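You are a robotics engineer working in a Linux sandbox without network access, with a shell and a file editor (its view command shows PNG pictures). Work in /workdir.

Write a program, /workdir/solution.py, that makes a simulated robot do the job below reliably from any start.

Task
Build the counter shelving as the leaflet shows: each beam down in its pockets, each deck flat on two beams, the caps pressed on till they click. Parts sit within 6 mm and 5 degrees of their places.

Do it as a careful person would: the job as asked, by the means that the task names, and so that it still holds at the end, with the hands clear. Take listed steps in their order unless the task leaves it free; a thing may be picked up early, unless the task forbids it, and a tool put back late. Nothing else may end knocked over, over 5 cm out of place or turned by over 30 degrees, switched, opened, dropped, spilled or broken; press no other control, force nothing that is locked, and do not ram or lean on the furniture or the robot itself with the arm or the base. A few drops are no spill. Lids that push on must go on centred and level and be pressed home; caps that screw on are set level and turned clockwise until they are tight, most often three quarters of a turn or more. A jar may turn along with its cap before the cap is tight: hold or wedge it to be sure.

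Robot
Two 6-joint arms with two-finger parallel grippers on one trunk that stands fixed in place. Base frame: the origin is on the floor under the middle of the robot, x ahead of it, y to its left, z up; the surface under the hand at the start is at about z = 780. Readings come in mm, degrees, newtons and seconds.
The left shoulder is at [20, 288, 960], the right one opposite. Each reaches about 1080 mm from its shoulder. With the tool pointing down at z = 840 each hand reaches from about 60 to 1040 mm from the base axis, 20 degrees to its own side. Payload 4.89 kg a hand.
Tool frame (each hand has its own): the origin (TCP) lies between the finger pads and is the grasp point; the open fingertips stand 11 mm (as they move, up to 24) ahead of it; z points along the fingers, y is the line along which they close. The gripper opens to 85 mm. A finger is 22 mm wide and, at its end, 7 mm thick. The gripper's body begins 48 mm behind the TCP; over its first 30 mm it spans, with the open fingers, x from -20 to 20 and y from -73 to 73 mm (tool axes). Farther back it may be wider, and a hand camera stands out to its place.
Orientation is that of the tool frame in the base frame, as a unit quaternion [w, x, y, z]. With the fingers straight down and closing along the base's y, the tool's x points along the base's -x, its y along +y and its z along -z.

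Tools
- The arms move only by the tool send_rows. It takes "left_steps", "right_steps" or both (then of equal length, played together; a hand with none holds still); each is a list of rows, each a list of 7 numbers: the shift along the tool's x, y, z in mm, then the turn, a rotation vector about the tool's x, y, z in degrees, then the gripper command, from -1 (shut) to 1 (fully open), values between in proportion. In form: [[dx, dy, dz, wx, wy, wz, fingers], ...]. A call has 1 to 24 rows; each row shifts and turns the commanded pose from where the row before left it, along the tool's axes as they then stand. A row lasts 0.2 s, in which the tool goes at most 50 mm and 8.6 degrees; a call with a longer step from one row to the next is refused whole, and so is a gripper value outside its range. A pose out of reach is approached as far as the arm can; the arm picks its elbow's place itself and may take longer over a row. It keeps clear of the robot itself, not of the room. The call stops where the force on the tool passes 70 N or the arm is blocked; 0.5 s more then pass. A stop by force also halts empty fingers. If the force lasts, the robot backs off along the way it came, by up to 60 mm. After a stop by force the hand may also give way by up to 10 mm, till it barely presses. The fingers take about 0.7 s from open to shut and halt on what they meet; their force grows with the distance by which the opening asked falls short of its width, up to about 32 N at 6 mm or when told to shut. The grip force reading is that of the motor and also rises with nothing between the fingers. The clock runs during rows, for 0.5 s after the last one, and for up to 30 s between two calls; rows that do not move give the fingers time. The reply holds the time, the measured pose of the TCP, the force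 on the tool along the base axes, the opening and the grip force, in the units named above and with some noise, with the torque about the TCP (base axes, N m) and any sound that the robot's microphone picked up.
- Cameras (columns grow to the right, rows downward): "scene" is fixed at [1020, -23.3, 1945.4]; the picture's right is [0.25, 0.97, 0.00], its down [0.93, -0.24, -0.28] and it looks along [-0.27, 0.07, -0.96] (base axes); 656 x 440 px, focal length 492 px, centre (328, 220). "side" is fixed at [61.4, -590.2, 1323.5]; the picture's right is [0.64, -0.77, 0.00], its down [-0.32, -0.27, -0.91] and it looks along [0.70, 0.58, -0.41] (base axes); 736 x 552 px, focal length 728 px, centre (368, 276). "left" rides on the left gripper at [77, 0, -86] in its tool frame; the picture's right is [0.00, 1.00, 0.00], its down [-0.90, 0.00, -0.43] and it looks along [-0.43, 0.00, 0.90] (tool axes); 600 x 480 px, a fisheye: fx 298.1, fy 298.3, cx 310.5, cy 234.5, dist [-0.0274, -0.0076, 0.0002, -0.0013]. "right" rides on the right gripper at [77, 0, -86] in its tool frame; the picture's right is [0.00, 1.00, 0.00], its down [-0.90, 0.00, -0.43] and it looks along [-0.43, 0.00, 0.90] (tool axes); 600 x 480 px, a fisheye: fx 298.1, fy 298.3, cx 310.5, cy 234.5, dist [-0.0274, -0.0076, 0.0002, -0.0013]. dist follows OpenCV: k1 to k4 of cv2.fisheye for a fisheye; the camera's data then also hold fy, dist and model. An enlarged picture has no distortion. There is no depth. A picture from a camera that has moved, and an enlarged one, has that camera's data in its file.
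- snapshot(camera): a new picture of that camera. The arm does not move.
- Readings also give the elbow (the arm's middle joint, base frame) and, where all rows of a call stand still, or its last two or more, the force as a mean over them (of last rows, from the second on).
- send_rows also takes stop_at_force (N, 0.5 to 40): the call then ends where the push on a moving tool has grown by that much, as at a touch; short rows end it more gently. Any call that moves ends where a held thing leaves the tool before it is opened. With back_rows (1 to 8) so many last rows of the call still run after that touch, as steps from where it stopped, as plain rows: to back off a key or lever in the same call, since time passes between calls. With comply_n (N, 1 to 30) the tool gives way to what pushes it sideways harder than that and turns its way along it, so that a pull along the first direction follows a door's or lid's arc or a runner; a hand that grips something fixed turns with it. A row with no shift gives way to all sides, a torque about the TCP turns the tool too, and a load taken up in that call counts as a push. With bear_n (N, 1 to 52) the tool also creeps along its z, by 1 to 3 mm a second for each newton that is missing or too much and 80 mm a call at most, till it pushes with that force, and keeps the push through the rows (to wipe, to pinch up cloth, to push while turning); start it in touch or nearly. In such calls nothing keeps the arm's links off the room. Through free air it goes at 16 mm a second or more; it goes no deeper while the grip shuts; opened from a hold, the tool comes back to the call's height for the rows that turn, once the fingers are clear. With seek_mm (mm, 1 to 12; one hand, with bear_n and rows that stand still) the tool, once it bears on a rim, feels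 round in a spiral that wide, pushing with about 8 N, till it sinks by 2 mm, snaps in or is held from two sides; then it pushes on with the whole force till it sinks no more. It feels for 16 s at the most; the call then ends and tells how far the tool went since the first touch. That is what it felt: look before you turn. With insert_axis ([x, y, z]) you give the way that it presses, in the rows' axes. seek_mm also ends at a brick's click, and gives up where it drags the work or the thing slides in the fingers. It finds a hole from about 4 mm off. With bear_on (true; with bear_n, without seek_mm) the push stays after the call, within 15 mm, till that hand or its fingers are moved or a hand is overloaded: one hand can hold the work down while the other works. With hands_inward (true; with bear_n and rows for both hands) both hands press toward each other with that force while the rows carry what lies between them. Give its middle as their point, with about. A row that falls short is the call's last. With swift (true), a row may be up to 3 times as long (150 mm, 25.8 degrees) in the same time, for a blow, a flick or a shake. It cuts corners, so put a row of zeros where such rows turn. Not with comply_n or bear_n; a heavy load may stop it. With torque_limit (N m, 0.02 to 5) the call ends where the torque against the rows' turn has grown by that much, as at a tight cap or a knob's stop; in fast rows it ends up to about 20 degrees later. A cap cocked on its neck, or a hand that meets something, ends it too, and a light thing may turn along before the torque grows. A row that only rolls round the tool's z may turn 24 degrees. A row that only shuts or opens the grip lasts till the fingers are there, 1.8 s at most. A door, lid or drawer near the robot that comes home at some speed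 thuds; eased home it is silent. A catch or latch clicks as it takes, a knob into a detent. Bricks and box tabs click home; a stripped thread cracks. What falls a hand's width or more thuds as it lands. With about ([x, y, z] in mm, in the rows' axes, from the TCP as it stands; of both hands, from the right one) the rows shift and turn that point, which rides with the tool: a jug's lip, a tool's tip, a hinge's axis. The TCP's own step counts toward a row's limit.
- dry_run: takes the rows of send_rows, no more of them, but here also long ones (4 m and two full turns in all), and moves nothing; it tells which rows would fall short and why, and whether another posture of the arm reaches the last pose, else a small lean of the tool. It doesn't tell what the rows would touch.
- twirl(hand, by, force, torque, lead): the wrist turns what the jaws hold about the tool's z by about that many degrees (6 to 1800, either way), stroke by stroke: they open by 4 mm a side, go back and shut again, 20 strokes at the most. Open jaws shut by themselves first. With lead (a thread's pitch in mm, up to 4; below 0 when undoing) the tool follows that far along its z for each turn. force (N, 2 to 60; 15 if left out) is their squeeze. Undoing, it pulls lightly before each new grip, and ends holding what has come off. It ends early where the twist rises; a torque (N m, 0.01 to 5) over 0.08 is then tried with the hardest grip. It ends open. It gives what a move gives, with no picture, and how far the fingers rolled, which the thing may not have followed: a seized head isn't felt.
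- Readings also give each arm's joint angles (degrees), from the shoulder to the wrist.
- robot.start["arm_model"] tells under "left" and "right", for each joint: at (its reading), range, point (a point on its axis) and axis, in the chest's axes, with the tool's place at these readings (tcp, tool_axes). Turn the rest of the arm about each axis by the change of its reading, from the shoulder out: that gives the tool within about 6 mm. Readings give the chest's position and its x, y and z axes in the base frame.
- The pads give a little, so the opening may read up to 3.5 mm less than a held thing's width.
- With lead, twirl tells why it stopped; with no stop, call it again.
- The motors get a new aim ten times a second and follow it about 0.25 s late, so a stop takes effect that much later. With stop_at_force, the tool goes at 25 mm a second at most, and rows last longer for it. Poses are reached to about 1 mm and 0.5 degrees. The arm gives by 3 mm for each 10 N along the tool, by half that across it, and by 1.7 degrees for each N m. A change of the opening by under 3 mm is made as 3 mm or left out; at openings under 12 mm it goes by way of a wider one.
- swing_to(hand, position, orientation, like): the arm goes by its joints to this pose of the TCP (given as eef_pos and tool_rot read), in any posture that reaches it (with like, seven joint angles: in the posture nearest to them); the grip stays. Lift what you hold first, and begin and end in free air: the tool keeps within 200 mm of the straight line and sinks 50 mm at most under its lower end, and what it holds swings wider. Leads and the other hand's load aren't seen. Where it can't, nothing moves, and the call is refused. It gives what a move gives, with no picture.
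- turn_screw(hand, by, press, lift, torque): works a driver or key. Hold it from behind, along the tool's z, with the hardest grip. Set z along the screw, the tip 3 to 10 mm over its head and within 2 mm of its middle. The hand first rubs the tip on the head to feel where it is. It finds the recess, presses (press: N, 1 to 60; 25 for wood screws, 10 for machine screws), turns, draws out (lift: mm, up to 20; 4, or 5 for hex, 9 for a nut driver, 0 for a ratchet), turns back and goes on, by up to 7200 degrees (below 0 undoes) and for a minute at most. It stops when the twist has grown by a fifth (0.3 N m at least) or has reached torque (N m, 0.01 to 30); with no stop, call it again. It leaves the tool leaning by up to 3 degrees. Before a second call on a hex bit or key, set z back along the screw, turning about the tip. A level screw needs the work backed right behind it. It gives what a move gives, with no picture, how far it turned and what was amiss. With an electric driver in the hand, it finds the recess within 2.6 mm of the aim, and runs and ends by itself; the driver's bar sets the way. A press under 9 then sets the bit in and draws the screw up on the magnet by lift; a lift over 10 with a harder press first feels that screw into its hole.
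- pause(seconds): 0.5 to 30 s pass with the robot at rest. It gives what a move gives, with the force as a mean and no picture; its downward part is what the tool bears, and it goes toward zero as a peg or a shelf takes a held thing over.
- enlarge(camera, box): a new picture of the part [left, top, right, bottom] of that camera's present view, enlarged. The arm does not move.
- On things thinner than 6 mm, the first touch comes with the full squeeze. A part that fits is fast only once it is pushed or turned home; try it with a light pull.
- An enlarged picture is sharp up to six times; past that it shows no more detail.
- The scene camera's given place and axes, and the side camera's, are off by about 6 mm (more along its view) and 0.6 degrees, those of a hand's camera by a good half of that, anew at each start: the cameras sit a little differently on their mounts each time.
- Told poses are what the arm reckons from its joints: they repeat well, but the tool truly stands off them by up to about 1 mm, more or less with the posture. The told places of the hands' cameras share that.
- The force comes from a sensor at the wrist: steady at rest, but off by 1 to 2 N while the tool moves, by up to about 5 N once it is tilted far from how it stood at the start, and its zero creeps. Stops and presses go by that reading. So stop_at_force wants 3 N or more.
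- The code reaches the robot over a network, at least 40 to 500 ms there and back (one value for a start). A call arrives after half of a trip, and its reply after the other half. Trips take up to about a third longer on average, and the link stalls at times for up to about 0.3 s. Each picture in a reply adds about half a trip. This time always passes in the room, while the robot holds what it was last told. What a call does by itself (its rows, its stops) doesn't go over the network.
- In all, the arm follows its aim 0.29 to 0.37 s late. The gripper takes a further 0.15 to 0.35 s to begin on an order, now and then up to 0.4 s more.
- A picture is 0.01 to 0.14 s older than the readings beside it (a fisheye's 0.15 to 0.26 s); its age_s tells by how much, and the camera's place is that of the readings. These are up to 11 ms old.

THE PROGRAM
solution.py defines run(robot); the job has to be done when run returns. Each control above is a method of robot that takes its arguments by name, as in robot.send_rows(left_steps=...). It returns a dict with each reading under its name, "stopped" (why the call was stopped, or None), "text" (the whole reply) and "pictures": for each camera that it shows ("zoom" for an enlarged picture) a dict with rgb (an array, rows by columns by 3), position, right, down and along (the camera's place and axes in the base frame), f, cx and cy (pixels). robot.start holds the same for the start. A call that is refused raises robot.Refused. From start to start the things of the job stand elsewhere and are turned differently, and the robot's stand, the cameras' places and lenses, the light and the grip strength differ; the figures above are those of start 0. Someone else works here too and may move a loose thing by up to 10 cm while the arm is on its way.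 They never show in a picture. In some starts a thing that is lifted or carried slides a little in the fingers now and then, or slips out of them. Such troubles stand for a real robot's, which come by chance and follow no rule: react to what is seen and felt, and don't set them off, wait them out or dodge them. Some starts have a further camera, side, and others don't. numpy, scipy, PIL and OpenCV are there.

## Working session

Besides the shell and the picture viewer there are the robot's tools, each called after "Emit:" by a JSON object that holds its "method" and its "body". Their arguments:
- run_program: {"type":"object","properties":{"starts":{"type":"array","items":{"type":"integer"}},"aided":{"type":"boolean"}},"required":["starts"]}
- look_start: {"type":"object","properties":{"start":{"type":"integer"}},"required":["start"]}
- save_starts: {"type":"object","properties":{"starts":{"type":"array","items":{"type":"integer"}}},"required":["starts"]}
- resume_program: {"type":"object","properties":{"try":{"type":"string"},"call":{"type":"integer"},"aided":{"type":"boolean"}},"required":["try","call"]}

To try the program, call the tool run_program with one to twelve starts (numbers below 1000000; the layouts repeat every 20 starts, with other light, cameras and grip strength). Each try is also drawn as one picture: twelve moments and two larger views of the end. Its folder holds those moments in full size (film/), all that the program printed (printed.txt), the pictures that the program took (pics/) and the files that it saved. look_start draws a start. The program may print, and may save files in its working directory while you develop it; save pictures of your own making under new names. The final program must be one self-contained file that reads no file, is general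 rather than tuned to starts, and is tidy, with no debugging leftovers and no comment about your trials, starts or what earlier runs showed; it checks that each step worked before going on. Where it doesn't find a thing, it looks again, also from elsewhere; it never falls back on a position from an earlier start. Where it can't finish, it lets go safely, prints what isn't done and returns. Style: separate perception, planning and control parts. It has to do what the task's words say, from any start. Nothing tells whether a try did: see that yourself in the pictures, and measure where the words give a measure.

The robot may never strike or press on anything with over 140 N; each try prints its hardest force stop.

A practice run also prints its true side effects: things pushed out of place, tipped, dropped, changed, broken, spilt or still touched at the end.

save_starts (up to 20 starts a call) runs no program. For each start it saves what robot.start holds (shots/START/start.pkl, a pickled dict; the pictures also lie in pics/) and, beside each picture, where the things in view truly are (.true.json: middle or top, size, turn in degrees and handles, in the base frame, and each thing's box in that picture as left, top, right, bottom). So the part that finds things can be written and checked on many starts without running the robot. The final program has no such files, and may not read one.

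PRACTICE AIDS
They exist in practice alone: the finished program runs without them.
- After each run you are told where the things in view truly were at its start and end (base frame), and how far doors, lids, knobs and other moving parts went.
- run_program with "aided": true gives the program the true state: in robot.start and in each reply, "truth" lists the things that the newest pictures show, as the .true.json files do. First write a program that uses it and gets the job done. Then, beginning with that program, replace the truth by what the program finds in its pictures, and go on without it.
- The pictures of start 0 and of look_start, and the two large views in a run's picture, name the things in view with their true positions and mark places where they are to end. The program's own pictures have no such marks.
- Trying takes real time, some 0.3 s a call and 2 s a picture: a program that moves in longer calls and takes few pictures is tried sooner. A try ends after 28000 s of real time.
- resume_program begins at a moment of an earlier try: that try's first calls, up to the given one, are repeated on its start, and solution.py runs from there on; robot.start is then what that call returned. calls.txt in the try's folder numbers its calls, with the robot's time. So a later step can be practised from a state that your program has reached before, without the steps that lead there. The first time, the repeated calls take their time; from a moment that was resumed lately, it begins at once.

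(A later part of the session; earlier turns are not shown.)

```bash
cd /workdir; cat src/f_find.py
```

```text
# ---------------------------------------------------------------- perception: finding things

TABLE_Z, FARTHEST, BENCH_EDGE = 780.0, 1150.0, -92.0
BENCH = np.array([(520.0, -800.0, TABLE_Z), (1270.0, 800.0, TABLE_Z)])


def ramp(values, low, high):
    return np.clip((values - low) / (high - low), 0, 1)


# How well a pixel fits each surface, from its lightness, redness and blueness against the table's.
COLOURS = {
    "post": lambda light, red, blue: ramp(-light, 0.7, 1.15) * ramp(blue - red, 0.12, 0.27),
    "beam": lambda light, red, blue: ramp(-red, 0.26, 0.4),
    "cap": lambda light, red, blue: ramp(red, 0.32, 0.46),
    "white": lambda light, red, blue: ramp(light, -0.1, 0.2) * ramp(blue, 0.04, 0.1) * ramp(red, -0.2, -0.12),
    "mat": lambda light, red, blue: ramp(blue - red, 0.14, 0.22) * ramp(-light, -0.05, 0.1),
    "table": lambda light, red, blue: ramp(red - blue, -0.19, -0.13) * ramp(-red, -0.13, -0.09) * ramp(light, -1.9, -1.6),
}


def tone_of(colours):
    logs = np.log(colours)
    return np.stack([logs.mean(-1), logs[..., 0] - logs[..., 1], logs[..., 2] - logs[..., 1]], -1)


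def grid_of(low, high, step):
    return np.stack(np.meshgrid(*(np.arange(a, b + 1e-6, s) for a, b, s in zip(low, high, step)), indexing="ij"), -1)


def bench_tones(view):
    uv = view.project(grid_of(*BENCH, (12, 12, 1)).reshape(-1, 3))[0]
    uv = uv[view.contains(uv)]
    return tone_of(sample(view.blurred(1.5), uv)) if len(uv) else np.zeros((0, 3))


def learn_table_tone(views):
    """Finds each camera's colour of the table: the commonest among the warm ones on the bench."""
    for camera in {view.camera for view in views}:
        tones = np.vstack([bench_tones(view) for view in views if view.camera is camera])
        tones = tones[tones[:, 1] - tones[:, 2] > np.median(tones[:, 1] - tones[:, 2])]
        tone = np.median(tones, 0)
        for width in (0.08, 0.05, 0.04):
            tone = np.median(tones[np.abs(tones - tone)[:, 1:].max(1) < width], 0)
        camera.table_tone = tone


def colour_map(view, name):
    if name in view.layers:
        return view.layers[name]
    if "tones" not in view.layers:
        table = view.camera.table_tone.copy()
        tones = bench_tones(view)
        bare = tones[np.abs(tones - table)[:, 1:].max(1) < 0.04, 0]
        if len(bare) > 30:
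            table[0] = np.clip(np.percentile(bare, 70), table[0] - 0.3, table[0] + 0.3)
        view.layers["tones"] = (tone_of(view.blurred(0.7)) - table).astype(np.float32)
    fitting = COLOURS["white" if name == "deck" else name](*view.layers["tones"].transpose(2, 0, 1))
    if name in ("post", "deck"):
        # A post's keyholes count as post; of all that is white, only thin strips count as a deck's handle.
        size = (int((9 if name == "post" else 16) * view.f / max(view.eye[2] - TABLE_Z - 30, 100)) | 1) + 2
        kernel = cv2.getStructuringElement(cv2.MORPH_ELLIPSE, (size, size))
        fitting = cv2.morphologyEx(fitting, cv2.MORPH_CLOSE if name == "post" else cv2.MORPH_TOPHAT, kernel)
    view.layers[name] = fitting
    return view.layers[name]


class Evidence:
    """For each cell of a space, the share of the views that show a colour there, and their number."""

    def __init__(self, views, colour, low, high, step, hiders=()):
        self.low, self.step = np.array(low, float), np.array(step, float)
        self.cells = grid_of(low, high, step).astype(np.float32)
        total, self.count = np.zeros((2, *self.cells.shape[:3]), np.float32)
        for view in views:
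            uv, depth = view.project(self.cells)
            inside = view.contains(uv) & (depth > 40)
            if inside.any():
                limit = np.where(cv2.dilate(view.covered(view.blockers), np.ones((7, 7), np.uint8)), 0, view.depths(hiders))
                column, row = uv[inside].round().astype(int).T
                seen = depth[inside] < limit[row, column] - 1
                total[inside] += colour_map(view, colour)[row, column] * seen
                self.count[inside] += seen
        self.share = total / np.maximum(self.count, 1)

    def keep_thin(self, width):
        size = int(width / self.step[0]) | 1
        self.share -= ndimage.grey_opening(self.share, (size, size, 1))

    def scan(self, inside, outside, rotations, heights, least):
        """Yields the poses at which a template fits, best first. What a pose explains is not used again."""
        votes = ((self.share - 0.3) * np.minimum(self.count / 2, 1)).astype(np.float32)
        points = np.vstack([inside, outside])
        weights = np.r_[np.full(len(inside), 1 / len(inside)), np.full(len(outside), -1 / max(len(outside), 1))]
        pad = int(np.linalg.norm(points, axis=1).max() / self.step[0]) + 2
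        votes = np.pad(votes.transpose(2, 0, 1), ((1, 1), (2 * pad, 2 * pad), (2 * pad, 2 * pad)))
        shown = np.argwhere(votes.max(0) > 0.25)
        if not len(shown):
            return
        (i0, j0), (i1, j1) = np.maximum(shown.min(0) - pad // 2, 2 * pad), shown.max(0) + pad // 2
        options = list(itertools.product(rotations, heights))
        shifts = np.array([np.round((points @ R.T + (z - self.low[2]) * Z) / self.step) for R, z in options], int)
        shifts[..., 2] = np.clip(shifts[..., 2] + 1, 0, len(votes) - 1)
        best, which = np.full((i1 - i0, j1 - j0), -np.inf, np.float32), np.zeros((i1 - i0, j1 - j0), int)
        for n, shift in enumerate(shifts):
            score = np.zeros_like(best)
            for (i, j, k), weight in zip(shift, weights):
                cv2.scaleAdd(votes[k, i0 + i:i1 + i, j0 + j:j1 + j], weight, score, score)
            which[score > best] = n
            best = np.maximum(best, score)
        rows, columns = np.nonzero(best > least)
        cells = shifts[which[rows, columns]] + np.column_stack([rows + i0, columns + j0, 0 * rows])[:, None]
        while len(cells):
            scores = votes[cells[..., 2], cells[..., 0], cells[..., 1]] @ weights
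            n = int(np.argmax(scores))
            if scores[n] < least:
                return
            R, z = options[which[rows[n], columns[n]]]
            yield pose((*(self.low[:2] + (np.array([rows[n] + i0, columns[n] + j0]) - 2 * pad) * self.step[:2]), z), R)
            for i, j, k in cells[n, :len(inside)]:
                near = votes[max(k - 4, 0):k + 5, i - 3:i + 4, j - 3:j + 4]
                near[:] = np.minimum(near, 0)


def turns(first, last, step, then=np.eye(3)):
    return [rot(Z, angle) @ then for angle in np.arange(first, last + 1e-6, step)]


def sheet(x, y, step, R=np.eye(3)):
    return grid_of((x[0], y[0], 0), (x[1], y[1], 0), (step, step, 1)).reshape(-1, 3) @ R.T


def frame(half_x, half_y, step):
    points = sheet((-half_x, half_x), (-half_y, half_y), step)
    return points[(np.abs(points[:, :2]) > (half_x - step / 2, half_y - step / 2)).any(1)]


NOTHING = np.zeros((0, 3))
LEVEL = np.array([30.0, 30.0, 10.0, 0.02, 0.02, 10.0])


def first_fitting(poses, shape, views, others, reaches, slack, least, tries=4):
    found = (fit(Thing(shape, T), views, others, reaches, slack) for T in itertools.islice(poses, tries))
    return next((thing for thing in found if thing.score > least), None)


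def find_stand(views):
    """The leaflet's stand, upright or toppled onto its back."""
    evidence = Evidence(views, "white", BENCH[0] + 5 * Z, BENCH[1] + 290 * Z, (10, 10, 10))
    panel = sheet((20, 280), (-190, 190), 63.3, STAND_FOLD)
    beside = np.vstack([sheet((20, 280), (y, y), 32, STAND_FOLD) for y in (-232, 232)] + [sheet((325, 325), (-190, 190), 63, STAND_FOLD)])
    plate, beside_plate = sheet((15, 175), (-190, 190), 53.3), np.vstack([sheet((15, 175), (y, y), 20) for y in (-232, 232)])
    guesses = [*itertools.islice(evidence.scan(panel, beside, turns(-30, 30, 3), [TABLE_Z + 4], 0.1), 1),
               *itertools.islice(evidence.scan(np.vstack([plate, panel[:21]]), beside_plate, turns(-30, 30, 3, rot(Y, 87)),
                                               [TABLE_Z + 195], 0.1), 1)]
    guesses = [Thing(STAND, shifted(T, back * X)) for T in guesses for back in (-30, -15, 0, 15)]
    stand = best_fit(guesses, views, reaches=(20, 15, 8, 4, 2)) if guesses else None
    return stand if stand and stand.score > 0.35 else None


def find_tray(views, hiders):
    top = TABLE_Z + MAT_THICKNESS
    evidence = Evidence(views, "mat", BENCH[0] + 8 * Z, BENCH[1] + 8 * Z, (5, 5, 5), hiders)
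    inside = np.vstack([sheet((-50, 265), (y, y), 35) for y in (-428, -230, 230, 428)] + [sheet((x, x), (-420, 420), 60) for x in (-52, 76)])
    outside = np.vstack([sheet((-50, 265), (y, y), 35) for y in (-453, 453)] + [sheet((-75, -75), (-420, 420), 60)]
                        + [sheet((290, 290), (y, y + 180), 45) for y in (-420, 240)])
    return first_fitting(evidence.scan(inside, outside, turns(-20, 20, 1), [top], 0.2), TRAY, views, hiders, (8, 5, 3, 1.5), LEVEL, 0.25)


def find_base(views, others, near):
    """The base plate with all that stands on it, looked for outward from where it is thought to be."""
    shifts = sorted(sheet((-100, 100), (-100, 100), 12.5), key=np.linalg.norm)
    poses = (near.T @ pose(shift, rot(Z, angle)) for shift in shifts for angle in (0, -6, 6))
    return first_fitting(poses, near.shape, views, others, (8, 5, 3, 1.5, 1), LEVEL, 0.42, None)


def rod(axis, half_length, step):
    return np.linspace(-half_length, half_length, 1 + round(2 * half_length / step))[:, None] * axis


LYING_POST = np.column_stack([Y, Z, X])


def part_places(shape, views, hiders, low, high):
    """Yields rough poses of such parts between two corners, likeliest first."""
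    heights = np.arange(low[2] + 7, high[2] + 1, 7.0)
    evidence = Evidence(views, shape.kind, (*low[:2], low[2] + 7), (*high[:2], high[2] + 14), (4, 4, 7), hiders)
    evidence.keep_thin(24 if shape is DECK else 56)
    if shape is POST:
        tall = Evidence(views, shape.kind, (*low[:2], low[2] + 40), (*high[:2], low[2] + 240), (4, 4, 25), hiders)
        tall.keep_thin(56)
        yield from (shifted(T, -11 * Z) for T in tall.scan(rod(Z, 87.5, 25), NOTHING, [np.eye(3)], [low[2] + 140], 0.35))
        slants = [R for slope in (0, -6, 6, -13, 13) for R in turns(0, 177, 3, rot(Y, slope) @ LYING_POST)]
        yield from evidence.scan(rod(Z, 120, 10), NOTHING, slants, heights[:-1], 0.07)
    elif shape is BEAM:
        slants = [R for slope in (0, -7, 7) for R in turns(0, 177, 3, rot(Y, slope))]
        yield from evidence.scan(rod(X, 92, 9), NOTHING, slants, heights[:-1], 0.15)
    elif shape is DECK:
        yield from (shifted(T, -28 * Z) for T in evidence.scan(rod(Y, 32, 6), NOTHING, turns(0, 176, 4), heights[2:], 0.15))
    else:
        yield from evidence.scan(grid_of((-6, -6, -4), (6, 6, 4), (6, 6, 8)).reshape(-1, 3), NOTHING, [np.eye(3)], heights[:-1], 0.25)


def fit_part(shape, T, views, others):
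    """Fits a part from a rough pose, trying each way up that it may lie."""
    if shape is POST:
        bars = [fit(Thing(BAR, T @ pose(rotation=rot(Z, roll))), views, others, (10, 6, 3, 1.5)) for roll in (0, 45, 90, 135)]
        bars.sort(key=lambda bar: -bar.score)
        rolls = [bars[0].T, bars[1].T, bars[0].T @ pose(rotation=rot(Z, 90))]
        tries = [slid(Thing(POST, T @ pose(rotation=rot(Y, flip))), views, others, Z, np.arange(-54, 55, 2.0))
                 for T in rolls for flip in (0, 180)]
        guesses = [thing for _, thing in sorted(tries, key=lambda pair: -pair[0])[:3]]
        return best_fit(guesses, views, others, (4, 3, 1.5, 1))
    if shape is BEAM:
        beam = best_fit([Thing(BEAM, T @ pose(rotation=rot(X, roll))) for roll in (0, 45, 90, 135)], views, others, (7, 4, 2))
        tries = [slid(Thing(BEAM, beam.T @ pose(rotation=rot(X, flip))), views, others, X, np.arange(-40, 41, 2.0)) for flip in (0, 180)]
        return way_up(best_fit([thing for _, thing in tries], views, others, (3, 1.5, 1)), views, others)
    if shape is DECK:
        return best_fit([Thing(DECK, shifted(T, up * Z)) for up in (-6, 0, 6)], views, others, (7, 4, 2, 1))
    lyings = [R for lying in (np.eye(3), rot(X, 90), rot(Y, 90)) for R in turns(0, 150, 30, lying)]
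    cap = best_fit([Thing(CAP, pose(T[:3, 3], R)) for R in lyings], views, others, (7, 4, 2, 1))
    return way_up(cap, views, others)


def cap_marks(cap, view):
    """How clearly a view shows the seam under a cap's roof, and its dark opening, where this pose has them."""
    def light(y, z):
        return math.log(sample(view.blurred(0.7), view.project(apply(cap.T, rod(X, 8, 2) + (0, y, z)))[0]).mean())

    sight = unit(apply(inv(cap.T), view.eye))
    side, level = math.copysign(10, sight[1]), CAP_HEIGHT / 2 - CAP_ROOF
    seam = max(min(light(side, z - 1.7), light(side, z + 1.7)) - light(side, z) for z in level + np.linspace(-1.5, 1.5, 9))
    opening = min(light(-8.5, -9), light(8.5, -9)) - min(light(y, -9) for y in (-4, 0, 4))
    return (abs(sight[1]) > 0.35) * abs(sight[1]) * np.clip(seam - 0.025, -0.025, 0.06) \
        + (sight[2] < -0.35) * abs(sight[2]) * np.clip(0.3 * (opening - 0.2), -0.04, 0.06)


def notch_marks(beam, view, others):
    """How much more of the beam's colour a view shows along its tabs' lower edges than in the notches above them."""
    total, flipped = 0.0, Thing(BEAM, beam.T @ pose(rotation=rot(X, 180)))
    for end in (-92, 92):
        notch, edge = (apply(T, rod(X, 4, 2) + (end, 0, 9.7)) for T in (beam.T, flipped.T))
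        points = np.vstack([notch, edge])
        uv = view.project(points)[0]
        open_behind = all(np.isinf(Solids([thing]).entry(view.eye, spot - view.eye)).all() for thing, spot in ((beam, notch), (flipped, edge)))
        if open_behind and view.contains(uv).all() and not Solids([*others, *view.blockers]).hide(view.eye, points).any():
            in_notch, on_edge = sample(colour_map(view, "beam"), uv).reshape(2, -1).mean(1)
            total += on_edge - in_notch
    return total


def way_up(part, views, others):
    """Tells a part's top from its other sides, where its outline alone doesn't."""
    if part.shape is BEAM:
        tries = [fit(Thing(BEAM, part.T @ pose(rotation=rot(X, roll))), views, others, (2, 1.5, 1)) for roll in (0, 180)]
        return max(tries, key=lambda beam: beam.score + 0.2 * (beam.T[2, 2] > 0.9) + 0.05 * sum(notch_marks(beam, view, others) for view in views))
    return cap_way_up(part, views, others) if part.shape is CAP else part


def cap_way_up(cap, views, others):
    """Tells which of a cap's four long faces is its top. It stands upright unless its marks show otherwise."""
    clear = [view for view in views if view.contains(view.project(cap.corners())[0]).all()
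             and not Solids([*others, *view.blockers]).hide(view.eye, cap.at[None] + 6 * Z).any()]
    tries = [Thing(CAP, cap.T @ pose(rotation=rot(X, roll))) for roll in (0, 90, 180, 270)]
    marks, best = max(((sum(cap_marks(tried, view) for view in clear), tried) for tried in tries), key=lambda pair: pair[0])
    guesses = [best] if marks > 0.025 or best.T[2, 2] > 0.8 else [Thing(CAP, pose(cap.at, R)) for R in turns(0, 165, 15)]
    return best_fit(guesses, views, others, (5, 3, 1.5, 1))


def colour_share(thing, views, others):
    """How much of a thing's visible body has its colour, where no other part of its kind accounts for that."""
    body = thing.shape.spheres[thing.shape.coloured, :3]
    points, shares = apply(thing.T, body[::1 + len(body) // 40]), []
    alike = Solids([other for other in others if other.shape is thing.shape])
    for view in views:
        uv = view.project(points)[0]
        shown = view.contains(uv)
        if shown.any():
            shown &= ~Solids([*others, *view.blockers]).hide(view.eye, points) & np.isinf(alike.entry(view.eye, points - view.eye, -3))
            shares.extend(np.minimum((1 + grazes(view, thing)) * sample(colour_map(view, thing.shape.kind), uv), 1)[shown])
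    return float(np.sum(shares) / (len(shares) + 2))


def can_lie(part, others, slack=0.0):
    """Whether a part is on the bench and not inside other things, given that its pose is off by up to slack."""
    if part.at[0] > FARTHEST or part.corners()[:, 2].min() < TABLE_Z - 9 - slack:
        return False
    if any(other.shape is TRAY and apply(inv(other.T), part.at)[0] < BENCH_EDGE - 8 - slack for other in others):
        return False
    spheres = part.spheres()
    return np.mean(Solids(others).gaps(spheres) < -0.5 * spheres[:, 3] - 1 - slack) <= 0.3


def merit(part, views, others):
    """Rates a fitted part by its edges and colour; zero where it can't lie."""
    if part.support < 20 or not can_lie(part, others):
        return 0.0
    return part.score * min(1.0, colour_share(part, views, others) + 0.25)


def dark_ends(view, known):
    """Yields the places on the table, clearest first, where a view from low down shows a patch like a post's end."""
    spots = view.on_level(grid_of((0, 0), view.size - 1, (4, 4)).reshape(-1, 2), TABLE_Z)
    spots = spots[np.abs(np.linalg.norm(spots - view.eye, axis=1) - 300) < 220]
    ahead = (spots - view.eye) * (1, 1, 0)
    ahead /= np.linalg.norm(ahead, axis=1, keepdims=True)
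    lightness = np.log(view.blurred(1.5).mean(2))

    def light(sides, aheads, ups):
        return np.mean([sample(lightness, view.project(spots + a * np.cross(Z, ahead) + b * ahead + c * Z)[0])
                        for a, b, c in itertools.product(sides, aheads, ups)], 0)

    around = [light((-7, 0, 7), (-5, -10), [0]), light((-7, 0, 7), [0], (15.5, 17)), np.maximum(*(light([a], [0], (3, 7, 11)) for a in (-13, 13)))]
    scores = np.min(around, 0) - light((-7, 0, 7), [0], (2, 7, 12)) if len(spots) else np.zeros(0)
    spots = spots[np.argsort(-scores)][:np.count_nonzero(scores > 0.1)]
    spots = spots[~Solids([*known, *view.blockers]).hide(view.eye, spots + 7 * Z)]
    while len(spots):
        yield spots[0]
        spots = spots[np.linalg.norm(spots - spots[0], axis=1) > 30]


def low_posts(views, known):
    """The best fits of a post that lies flat on the table and shows one end to a view from low down."""
    views, guesses, flat = [view for view in views if view.eye[2] < TABLE_Z + 130], [], np.array([30.0, 0.7, 30.0, 0.3, 20.0, 0.7])
    for view in views:
        for end in itertools.islice(dark_ends(view, known), 3):
            bearing = math.degrees(math.atan2(*(end - view.eye)[1::-1]))
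            guesses += [Thing(POST, pose(end + 7 * Z, R) @ pose(POST_LENGTH / 2 * Z, rot(Y, flip)))
                        for R in turns(bearing - 63, bearing + 63, 7, LYING_POST) for flip in (0, 180)]
    tries = [fit(guess, views, known, (6, 4, 2), flat) for guess in guesses if can_lie(guess, known, 3.0)]
    return [fit(tried, views, known, (4, 3, 1.5, 1), flat) for tried in sorted(tries, key=lambda tried: -merit(tried, views, known))[:8]]


LEAST_MERIT, SURE_MERIT = 0.36, 0.55


def find_parts(shape, views, known, wanted, low=BENCH[0], high=BENCH[1] + 63 * Z):
    """Up to wanted parts of a shape that aren't among the known things, best first."""
    hiders = [thing for thing in known if thing.shape is STAND]
    places = part_places(shape, views, hiders, low, np.minimum(high, (FARTHEST + 100, 1e4, 1e4)))
    found, doubtful = [], []
    places = (T for T in itertools.islice(places, 80) if can_lie(Thing(shape, T), known + found, 6.0))
    for T in itertools.islice(places, 2 * wanted + (20 if shape is DECK else 5)):
        part = fit_part(shape, T, views, known + found)
        part.merit = merit(part, views, known + found)
        (found if part.merit > SURE_MERIT else doubtful).append(part)
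        if len(found) == wanted:
            return found
    doubtful += low_posts(views, known + found) if shape is POST else []
    while doubtful and len(found) < wanted:
        part = max(doubtful, key=lambda part: merit(part, views, known + found))
        doubtful.remove(part)
        tries = [part, fit_part(shape, part.T, views, known + found)]
        part.merit, part.T = max(((merit(tried, views, known + found), tried.T) for tried in tries), key=lambda pair: pair[0])
        if part.merit < LEAST_MERIT:
            break
        found.append(part)
    return found


class Clutter:
    """Everything else on the bench, as the space that no view shows to be empty."""

    STEP, LOW, HIGH = 8.0, np.array([480.0, -900.0, TABLE_Z + 8]), np.array([1400.0, 900.0, TABLE_Z + 360])

    def __init__(self, views, known, tray):
        cells = grid_of(self.LOW, self.HIGH, [self.STEP] * 3).astype(np.float32)
        empty, full = np.zeros((2, *cells.shape[:3]), np.int8)
        for view in views:
            uv, depth = view.project(cells)
            inside = view.contains(uv) & (depth > 40)
            column, row = uv[inside].round().astype(int).T
            pixels = grid_of((0, 0), view.size - 1, (1, 1)).transpose(1, 0, 2)
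            ground = apply(inv(tray.T), view.on_level(pixels.reshape(-1, 2), TABLE_Z))[:, 0].reshape(pixels.shape[:2])
            limit = view.depths(known)
            bare = (cv2.blur(colour_map(view, "table"), (5, 5)) > 0.6) | (ground < BENCH_EDGE + 10) | (limit < 1e4)
            limit[cv2.dilate(view.covered(view.blockers), np.ones((13, 13), np.uint8)) > 0] = 0
            seen = depth[inside] < limit[row, column]
            empty[inside] += seen & bare[row, column]
            full[inside] += seen & ~bare[row, column]
            view.layers.clear()
        local = apply(inv(tray.T), cells)
        beyond = (cells[..., 0] > FARTHEST) | (np.abs(local[..., 1]) > 700) & (local[..., 0] > BENCH_EDGE)
        taken = np.where(empty + full > 0, full > 2 * empty, beyond) & ((local[..., 0] > 280) | (np.abs(local[..., 1]) > 445))
        taken &= np.cumsum(empty > 1 + full, axis=2) < 2
        self.taken = ndimage.binary_opening(taken, np.ones((2, 2, 2))) & (local[..., 0] > BENCH_EDGE)
        self.leave_out(known)

    def leave_out(self, things):
        """Clears what these things account for: the space in the stand, and the low patches that parts and their shadows leave."""
        index = np.argwhere(self.taken[:int((FARTHEST - self.LOW[0]) / self.STEP)])
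        cells = self.LOW + index * self.STEP
        for stand in (thing for thing in things if thing.shape is STAND):
            planes = spatial.ConvexHull(np.vstack([stand.corners(), stand.corners() * (1, 1, 0)])).equations
            self.taken[tuple(index[(cells @ planes[:, :3].T + planes[:, 3]).max(1) < self.STEP].T)] = False
        parts, labels = Solids([thing for thing in things if thing.shape.kind in COLOURS]), ndimage.label(self.taken)[0]
        for label, patch in enumerate(ndimage.find_objects(labels), 1):
            cells = self.LOW + (np.argwhere(labels[patch] == label) + [axis.start for axis in patch]) * self.STEP
            low, cells = cells[:, 2].max() < TABLE_Z + 45, cells[::1 + len(cells) // 100]
            if low and np.mean(parts.gaps(np.c_[cells, np.zeros(len(cells))]) < 25) > 0.5:
                self.taken[labels == label] = False
        self.distance = (ndimage.distance_transform_edt(~self.taken) * self.STEP - self.STEP / 2).astype(np.float32)

    def gaps(self, spheres):
        index = (spheres[:, :3] - self.LOW) / self.STEP
        cell = np.clip(index.round().astype(int), 0, np.array(self.distance.shape) - 1)
        outside = np.linalg.norm(index - cell, axis=1) * self.STEP
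        return np.hypot(self.distance[tuple(cell.T)], np.maximum(outside - self.STEP, 0)) - spheres[:, 3]

    def clearance(self, spheres):
        return float(self.gaps(spheres).min())
```

```bash
cd /workdir; cat src/i_views.py src/g_paths.py src/e_fit.py
```

```text
# ---------------------------------------------------------------- planning: viewpoints

# For the left hand, mirrored for the right: the eye, the place on the bench that it looks at, and its roll.
OVERVIEW = [((640, -40, 1180), (790, 240), 45), ((660, 110, 1170), (790, 100), 0), ((690, 420, 1170), (820, 380), -5),
            ((760, 660, 1140), (830, 350), -60), ((870, 540, 1150), (990, 210), -65), ((780, 280, 1200), (970, 260), 0),
            ((760, 440, 1190), (900, 650), 50), ((680, 630, 1170), (830, 670), 0)]
OVERVIEW_CROP, BENCH_MIDDLE = [130, 5, 490, 355], 75.0
WATCHED = {POST: [(s * 11, t * 8, z) for s in (-1, 1) for t in (-1, 1) for z in (-128, -60, 0)],
           BEAM: [(x, 0, z) for x in both(40, 75, 92) for z in (-11, 11)],
           DECK: [(x, y, 4) for x in both(0, 80) for y in both(44)], CAP: padded((0, 0, -4), 12)}
VIEW_DISTANCE = {"post": 230.0, "beam": 200.0, "deck": 210.0, "cap": 170.0}


def camera_aim(eye, target, right):
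    """The tool pose that puts the hand's camera at eye, with the target clear of the fingers and the picture's right as given."""
    z = unit(np.subtract(target, eye))
    y = unit(np.cross(z, right))
    return pose(eye, np.column_stack([np.cross(y, z), y, z]) @ rot(X, -13)) @ inv(CAMERA_MOUNT)


def overview_postures(space, side):
    s = 1 if side == "left" else -1
    for (x, y, z), (target_x, target_y), roll in OVERVIEW:
        T = camera_aim((x, BENCH_MIDDLE + s * y, z), (target_x, BENCH_MIDDLE + s * target_y, TABLE_Z + 10), rot(Z, s * roll) @ Y)
        postures = (space.posture(shifted(T, back * unit((-1, 0.3 * s, 0)))) for back in (0, 30, 60, 100))
        yield from itertools.islice((q for q in postures if q is not None and q[2] > 20 and space.room(q) > 8), 1)


def new_side(eyes, subject):
    """Rates ways of looking: from above, and apart from the earlier ones. A long subject is to be seen round its length."""
    length = subject.T[:3, :3] @ LENGTHS.get(subject.shape, 0 * Z) if subject else 0 * Z
    across = np.eye(3) - 0.8 * np.outer(length, length)
    return lambda way, target: 0.3 * max(angle_between(way, Z) - 30, 0) + sum(
        1.2 * max(32 - angle_between(across @ way, across @ (eye - target)), 0) + 10 * max(7 - angle_between(way, eye - target), 0)
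        for eye in eyes)


def along_level(axis):
    """Rates ways of looking: along a level axis from either end, and from a little above."""
    return lambda way, target: 0.4 * min(angle_between(way, sign * axis + 0.45 * Z) for sign in (1, -1))


def viewpoints(space, start, points, hiders, distance, rating):
    """Yields the postures from which the hand's camera sees most of the points, best first, with their costs."""
    target, options = points.mean(0), []
    for height, far in itertools.product((82, 65, 48, 32, 20, 12, 7), (0, 70, 150)):
        for way in (rot(Z, bearing) @ rot(Y, -height) @ X for bearing in range(0, 360, 30 if height > 25 else 10)):
            eye = target + (distance + far) * way
            seen = 1 - hiders.hide(eye, points).mean()
            if seen > 0.1:
                options.append((100 * (1 - seen) + 0.12 * far + rating(way, target), tuple(eye), ()))
    heapq.heapify(options)
    while options:
        cost, eye, q = heapq.heappop(options)
        if q and space.room(np.array(q)) > 14:
            yield cost, np.array(q)
        for roll in () if q else range(0, 360, 30):
            q = space.posture(camera_aim(eye, target, rot(unit(target - eye), roll) @ np.cross(target - eye, Z)))
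            if q is not None:
                heapq.heappush(options, (cost + 0.02 * sweep(start, q) + comfort_cost(q, space.kinematics), eye, tuple(q)))


def hidden_places(scene, views):
    """Spots on the bench, in the lee of the stand or the shelving, that fewer than two of the views show."""
    middle = scene.tray.at[1]
    spots = sheet((scene.tray.at[0] + BENCH_EDGE, FARTHEST - 40), (middle - 700, middle + 700), 35) + (TABLE_Z + 16) * Z
    hiders = Solids(list(filter(None, [scene.stand, *scene.shelving()])))
    spots = spots[hiders.gaps(np.column_stack([spots, np.zeros(len(spots))])) > 6]
    shown = sum((view.contains(view.project(spots)[0]) & ~hiders.hide(view.eye, spots) for view in views), np.zeros(len(spots)))
    return spots[shown < 2]


# ---------------------------------------------------------------- planning: free space and paths

def strung(a, b, radius, count):
    return np.column_stack([np.linspace(a, b, count), np.full(count, radius)])


def link_spheres(joints):
    """Spheres round the upper arm and forearm, and round the wrist."""
    base, elbow, wrist, flange, n, k = joints
    limbs = [strung(base + 138 * n, elbow + 138 * n, 58, 8), strung(elbow, elbow + 138 * n, 60, 3),
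             strung(elbow + 7 * n, wrist + 7 * n, 44, 9)]
    hub = flange - 100 * k
    return np.vstack(limbs), np.vstack([strung(wrist - 14 * n, hub, 43, 5), strung(hub - 12 * k, flange + 8 * k, 42, 4)])


class Space:
    """The room that one arm has among things and the other arm, with a load in its hand or without."""

    def __init__(self, kinematics, solids, other_arm, opening, load=None):
        self.kinematics, self.solids, self.other_arm = kinematics, solids, other_arm
        self.posture, self.hand = kinematics.posture, hand_spheres(max(round(opening), 0))
        self.load = None if load is None else load.spheres()

    def hand_room(self, T, enough=30.0):
        return self.solids.clearance(moved(T, self.hand), enough)

    def load_room(self, T, enough=30.0):
        return enough if self.load is None else self.solids.clearance(moved(T, self.load), enough)

    def arm_room(self, q, enough=30.0):
        """Clearance of the links from things, and of the whole arm from the robot."""
        T, joints = self.kinematics.chain(q)
        limbs, wrist = link_spheres(joints)
        room = min(self.solids.clearance(limbs[8:], enough + 5), self.solids.clearance(wrist, enough + 5)) - 5
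        front = moved(T, self.hand[::3] if self.load is None else np.vstack([self.hand[::3], self.load[::3]]))
        room = min(room, sphere_gap(front, limbs) - 5)
        return min(room, sphere_gap(np.vstack([front, limbs, wrist]), self.other_arm) - 8)

    def room(self, q, enough=30.0):
        T = self.kinematics.forward(q)
        return min(self.hand_room(T, enough), self.load_room(T, enough), self.arm_room(q, enough))

    def line(self, A, B, step=8.0):
        """Postures along a straight move of the tool, or None if the arm can't follow it."""
        distance, angle = gap(A, B)
        postures = []
        for t in np.linspace(0, 1, 2 + int(max(distance, 4 * angle) / step)):
            q = self.posture(blend(A, B, t))
            if q is None or postures and np.abs(q - postures[-1]).max() > 25:
                return None
            postures.append(q)
        return postures

    def exit(self, T, need=14.0):
        """The pose to which a short straight move leads from a tight place into the most room, up to need."""
        q = self.posture(T)
        best, most = T, need if q is None else self.room(q)
        least = min(most, 2.0) - 1
        back, home = -T[:3, 2], unit((self.kinematics.base * self.kinematics.flip - T[:3, 3]) * (1, 1, 0))
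        for way in (back, Z, unit(back + Z), unit(back * (1, 1, 0) + 0.2 * Z), unit(home + Z), home, Y, -Y):
            for far in np.arange(6, 150, 6.0) if most < need else ():
                q = self.posture(shifted(T, far * way))
                room = least - 1 if q is None else self.room(q)
                if room > most + 1:
                    best, most = shifted(T, far * way), room
                if room < least or most >= need:
                    break
        return best

    def free(self, a, b, need):
        """Whether the joints can go straight from a to b; steps as far as the clearance allows."""
        length = max(sweep(a, b), 1e-6)
        done = 0.0
        while done < length:
            room = self.room(a + (b - a) * done / length, 60.0)
            if room < need:
                return False
            done += max(room - need / 2, 5.0) * 1.3
        return True

    def path(self, start, goal, need=12.0):
        """Postures that lead from start to goal, or None."""
        need = max(min(need, self.room(start) - 1, self.room(goal) - 1), -1.0)
        if self.free(start, goal, need):
            return [start, goal]
        for height in (60, 130, 220):
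            points = [start, self.raised(start, height), self.raised(goal, height), goal]
            if all(self.free(a, b, need) for a, b in zip(points, points[1:])):
                return self.shortened(points, need)
        points = self.explore(start, goal, need)
        return points and self.shortened(points, need)

    def raised(self, q, height):
        T = self.kinematics.forward(q)
        inward = unit((self.kinematics.base * self.kinematics.flip - T[:3, 3]) * (1, 1, 0))
        options = (self.posture(shifted(T, height * Z + back * inward)) for back in (0, 40, 100, 180))
        return next((p for p in options if p is not None and p[2] > 20), q)

    def explore(self, start, goal, need, rounds=700):
        """Grows a tree from each end until they meet."""
        trees, rng = [([start], [-1]), ([goal], [-1])], np.random.default_rng(0)
        low = np.maximum(np.minimum(start, goal) - (30, 35, 35, 50, 45, 60), self.kinematics.LOW)
        high = np.minimum(np.maximum(start, goal) + (30, 15, 45, 50, 45, 60), self.kinematics.HIGH)
        low[4] = max(low[4], 16)

        def grow(tree, target, reach):
            nodes, parents = tree
            nearest = int(np.argmin(sweep(np.array(nodes), target)))
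            q = nodes[nearest] + (target - nodes[nearest]) * min(1, reach / max(sweep(nodes[nearest], target), 1e-6))
            if self.room(q) < need or not self.free(nodes[nearest], q, need):
                return False
            nodes.append(q)
            parents.append(nearest)
            return True

        def branch(tree):
            chain, i = [], len(tree[0]) - 1
            while i >= 0:
                chain.append(tree[0][i])
                i = tree[1][i]
            return chain

        for turn in range(rounds):
            one, other = trees[turn % 2], trees[1 - turn % 2]
            if grow(one, rng.uniform(low, high), rng.choice((40, 150))) and grow(other, one[0][-1], 1e6):
                return branch(trees[0])[::-1] + branch(trees[1])[1:]
        return None

    def shortened(self, points, need):
        for _ in range(2):
            points = [p for a, b in zip(points, points[1:]) for p in (a, (a + b) / 2)] + points[-1:]
            kept, i = [points[0]], 0
            while i < len(points) - 1:
                i = next(j for j in range(len(points) - 1, i, -1) if j == i + 1 or self.free(points[i], points[j], need))
                kept.append(points[i])
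            points = kept[::-1]
        return points


def sweep(a, b):
    """About how far (mm) the hand and its load move between two postures."""
    d = np.radians(b - a)
    pitch = d[..., 1] + d[..., 2] - d[..., 3]
    return np.sqrt((850 * d[..., 0]) ** 2 + (430 * d[..., 1]) ** 2 + (400 * (d[..., 1] + d[..., 2])) ** 2
                   + (330 * pitch) ** 2 + (300 * d[..., 4]) ** 2 + (160 * d[..., 5]) ** 2)


def sphere_gap(a, b):
    return float((spatial.distance.cdist(a[:, :3], b[:, :3]) - a[:, 3:] - b[:, 3]).min())


# ---------------------------------------------------------------- perception: fitting shapes to edges

def grazes(view, thing):
    """Whether a view looks from low down at a post that lies flat."""
    return thing.shape is POST and abs(thing.T[2, 1]) > 0.9 and 0 < unit(view.eye - thing.at)[2] < 0.4


class Sighting:
    """The edge points of a thing that one view should show, matched to the edges in its picture."""

    def __init__(self, view, thing, hiders):
        self.view = view
        edges, R = (GLOSSY_POST if grazes(view, thing) else thing.shape).edges, thing.T[:3, :3]
        points = apply(thing.T, edges[:, :3])
        uv, depth = view.project(points)
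        sight = (view.eye - points) @ R
        sight /= np.linalg.norm(sight, axis=1, keepdims=True)
        one, two = (sight * edges[:, 6:9]).sum(1), (sight * edges[:, 9:12]).sum(1)
        shown = np.where(edges[:, 18] > 0, one * two < 0, np.minimum(one, two) > np.where(one == two, 0.25, 0)) & view.contains(uv, 4) & (depth > 25)
        shown &= (edges[:, 19] == 0) | (edges[:, 19] * one * view.f / depth > 3)
        shown &= np.abs((sight * edges[:, 3:6]).sum(1)) < 0.96
        shown[shown] = ~hiders.hide(view.eye, points[shown])
        self.edges = edges[shown]

    def match(self, T, reach):
        """Looks up to reach (mm) across each edge. Sets the offsets (mm), their weights and their gradients."""
        view, edges, R = self.view, self.edges, T[:3, :3]
        self.points = apply(T, edges[:, :3])
        uv, depth = view.project(self.points)
        along = view.project(self.points + edges[:, 3:6] @ R.T)[0] - uv
        outward = view.project(self.points + edges[:, 12:15] @ R.T)[0] - uv
        along /= np.maximum(np.linalg.norm(along, axis=1, keepdims=True), 1e-9)
        normal = along[:, ::-1] * (1, -1)
        normal *= np.where((normal * outward).sum(1) < 0, -1, 1)[:, None]
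        self.pixel = float(np.median(depth)) / view.f
        span = max(reach / self.pixel, 2.0)
        step = max(span / 10, 0.7)
        offsets = np.arange(-math.ceil(span / step) - 2, math.ceil(span / step) + 3) * step
        places = uv[:, None] + offsets[:, None] * normal[:, None]
        image = view.blurred(0.7 if step < 1.2 else 1.5)
        sideways = along[:, None] * min(1.2 / self.pixel, 4.0)
        profile = sum(sample(image, places + k * sideways) for k in (-1, 0, 1))
        profile = np.log(profile) if span > 5 else profile / profile.mean(1, keepdims=True)
        change = profile[:, :-2] - profile[:, 2:]
        contrast = edges[:, None, 15:18]
        response = np.where(contrast.any(2), (change * contrast).sum(2), np.abs(change).mean(2))
        peak = (response[:, 1:-1] >= response[:, :-2]) & (response[:, 1:-1] > response[:, 2:])
        strength = np.maximum(response[:, 1:-1], 0) * peak
        strength = strength ** 2 / (strength ** 2 + 0.06 ** 2) * strength ** 0.3
        best = np.argmax(strength * (1 - 0.5 * (offsets[2:-2] / offsets[-1]) ** 2), axis=1)
        rows = np.arange(len(best))
        before, top, after = (response[rows, best + k] for k in range(3))
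        fraction = np.clip(0.5 * (before - after) / np.minimum(before - 2 * top + after, -1e-9), -0.5, 0.5)
        self.weight = peak[rows, best] * np.maximum(top, 0) ** 2 / (top ** 2 + 0.06 ** 2)
        self.offset = (offsets[best + 2] + fraction * step) * depth / view.f
        slope = -((uv - view.centre) * normal).sum(1, keepdims=True) / view.f
        self.gradient = np.hstack([normal, slope]) @ view.T[:3, :3].T

    def jacobian(self, centre):
        """Change of the offsets with a shift (mm) of the thing and a turn (degrees) about the centre."""
        return np.hstack([self.gradient, np.cross(self.points - centre, self.gradient) * (math.pi / 180)])


def sightings_of(thing, views, others):
    points = apply(thing.T, thing.shape.edges[::3, :3])
    found = [Sighting(view, thing, Solids([thing, *others, *view.blockers])) for view in views
             if view.contains(view.project(points)[0]).any()]
    return [s for s in found if len(s.edges) >= 4]


def shown_edges(thing, views, others):
    return sum(len(s.edges) for s in sightings_of(thing, views, others))


FREE = np.array([30.0, 30.0, 30.0, 20.0, 20.0, 20.0])


def fit(thing, views, others=(), reaches=(6, 3, 1.5, 1), slack=FREE):
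    """Moves a thing till its edges lie on those in the views.

    slack tells how far it may shift (mm) along and turn (degrees) about its own axes. The result's
    score is the share of its visible edge points that were found; its support is their number."""
    T, sightings = thing.T, []
    for stage, reach in enumerate(reaches):
        if stage % 2 == 0:
            sightings = sightings_of(Thing(thing.shape, T), views, others)
        if not sightings:
            return Thing(thing.shape, thing.T, 0.0)
        for s in sightings:
            s.match(T, reach)
        J = np.vstack([s.jacobian(T[:3, 3]) for s in sightings])
        J = np.hstack([J[:, :3] @ T[:3, :3], J[:, 3:] @ T[:3, :3]])
        offset, weight = (np.concatenate([getattr(s, name) for s in sightings]) for name in ("offset", "weight"))
        noise = np.concatenate([np.full(len(s.offset), math.hypot(0.25, 0.6 * s.pixel)) for s in sightings])
        back = inv(T) @ thing.T
        pull, step = np.r_[back[:3, 3], turn_of(back[:3, :3])] / slack ** 2, np.zeros(6)
        for scale in np.geomspace(max(reach, 1.0), max(reach / 4, 0.4), 5):
            w = weight / (1 + ((offset - J @ step) / np.maximum(scale, noise)) ** 2) ** 2 / (3 * noise) ** 2
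            step = np.linalg.solve((J.T * w) @ J + np.diag(slack ** -2.0), (J.T * w) @ offset + pull)
        T = T @ pose(step[:3], rot_vec(step[3:]))
    found = weight * np.exp(-0.5 * ((offset - J @ step) / (1.8 * noise)) ** 2)
    return Thing(thing.shape, T, float(found.sum() / (len(found) + 3)), float(found.sum()))


def slid(thing, views, others, axis, shifts):
    """The shift along one of its axes at which most of a thing's cross edges are met, and their number."""
    counts = np.zeros(len(shifts))
    for s in sightings_of(thing, views, others):
        edges = s.edges[np.abs(s.edges[:, 3:6] @ axis) < 0.8]
        if len(edges):
            s.edges = np.tile(edges, (len(shifts), 1))
            s.edges[:, :3] += np.repeat(shifts, len(edges))[:, None] * axis
            s.match(thing.T, 2.0)
            counts += (s.weight * np.exp(-0.5 * (s.offset / 1.5) ** 2)).reshape(len(shifts), -1).sum(1) - 0.3 * len(edges)
    return counts.max(), Thing(thing.shape, thing.T @ pose(shifts[counts.argmax()] * axis))


def best_fit(guesses, views, others=(), reaches=(6, 3, 1.5, 1), slack=FREE):
    return max((fit(guess, views, others, reaches, slack) for guess in guesses), key=lambda thing: thing.score)


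# ---------------------------------------------------------------- perception: camera calibration

def ray_gaps(eye_a, rays_a, eye_b, rays_b):
    """How far two rays pass each other, and their lengths to that place."""
    across, base = np.cross(rays_a, rays_b), eye_b - eye_a
    square = np.maximum((across ** 2).sum(1), 1e-9)
    lengths = [(np.cross(base, rays) * across).sum(1) / square for rays in (rays_b, rays_a)]
    return (base * across).sum(1) / np.sqrt(square), *lengths


def feature_pairs(views):
    """Pixels that show the same spot in two views."""
    sift, matcher, features, pairs = cv2.SIFT_create(1200, contrastThreshold=0.015), cv2.BFMatcher(), [], []
    for view in views:
        clear = 1 - cv2.dilate(view.covered(view.blockers), np.ones((15, 15), np.uint8))
        points, marks = sift.detectAndCompute(cv2.cvtColor(view.rgb, cv2.COLOR_RGB2GRAY), clear)
        features.append((np.array([p.pt for p in points]) - 0.25, marks))
    for (a, (uv_a, marks_a)), (b, (uv_b, marks_b)) in itertools.combinations(zip(views, features), 2):
        if min(len(uv_a), len(uv_b)) < 10 or np.linalg.norm(a.eye - b.eye) < 60:
            continue
        good = [(m.queryIdx, m.trainIdx) for m, n in matcher.knnMatch(marks_a, marks_b, k=2) if m.distance < 0.75 * n.distance]
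        if len(good) >= 8:
            at_a, at_b = uv_a[[i for i, _ in good]], uv_b[[j for _, j in good]]
            miss, *lengths = ray_gaps(a.eye, a.rays(at_a), b.eye, b.rays(at_b))
            keep = np.flatnonzero((np.abs(miss) < 20) & (np.min(lengths, 0) > 120) & (np.max(lengths, 0) < 800))
            keep = keep[::1 + len(keep) // 60]
            if len(keep) >= 6:
                pairs.append((a, at_a[keep], b, at_b[keep]))
    return pairs


def finger_offset(views):
    """Where the TCP lies in the frame of the camera that took these views, all with the hand wide open."""
    steady = copy.copy(views[0])
    steady.rgb, steady.told = np.mean([view.rgb for view in views], 0), CAMERA_MOUNT
    steady.layers, steady.blockers = {}, []
    shape = finger_shape()
    guesses = [Thing(shape, pose(shift)) for shift in itertools.product((-5, 0, 5), (-4, 0, 4), (-6, 0, 6))]
    fingers = best_fit(guesses, [steady], reaches=(4, 3, 2, 1, 0.6), slack=np.array([8, 8, 8, 0.02, 0.02, 0.02]))
    if fingers.score < 0.5:
        raise Trouble("a hand's camera doesn't show its fingers")
    return apply(inv(steady.T), fingers.at - 7 * Z)


def calibrate(views):
    """Corrects the cameras' told places, so that the views agree with each other and with the fingers."""
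    cameras = list(dict.fromkeys(view.camera for view in views))
    seen = [finger_offset([view for view in views if view.camera is camera]) for camera in cameras]
    told, pairs = apply(inv(CAMERA_MOUNT), -7 * Z), feature_pairs(views)

    def misses(turns):
        for camera, turn, offset in zip(cameras, turns.reshape(-1, 3), seen):
            camera.correction = pose(told - rot_vec(turn) @ offset, rot_vec(turn))
        terms = [turns * 1.5]
        for a, at_a, b, at_b in pairs:
            miss, length_a, length_b = ray_gaps(a.eye, a.rays(at_a), b.eye, b.rays(at_b))
            terms.append(miss * 900 / np.clip(length_a + length_b, 500, 2000))
        return np.concatenate(terms)

    turns = np.full(3 * len(cameras), 1e-3)
    for scale in (3.0, 1.0, 0.6):
        turns = optimize.least_squares(misses, turns, loss="cauchy", f_scale=scale, max_nfev=20).x
    misses(turns)
```

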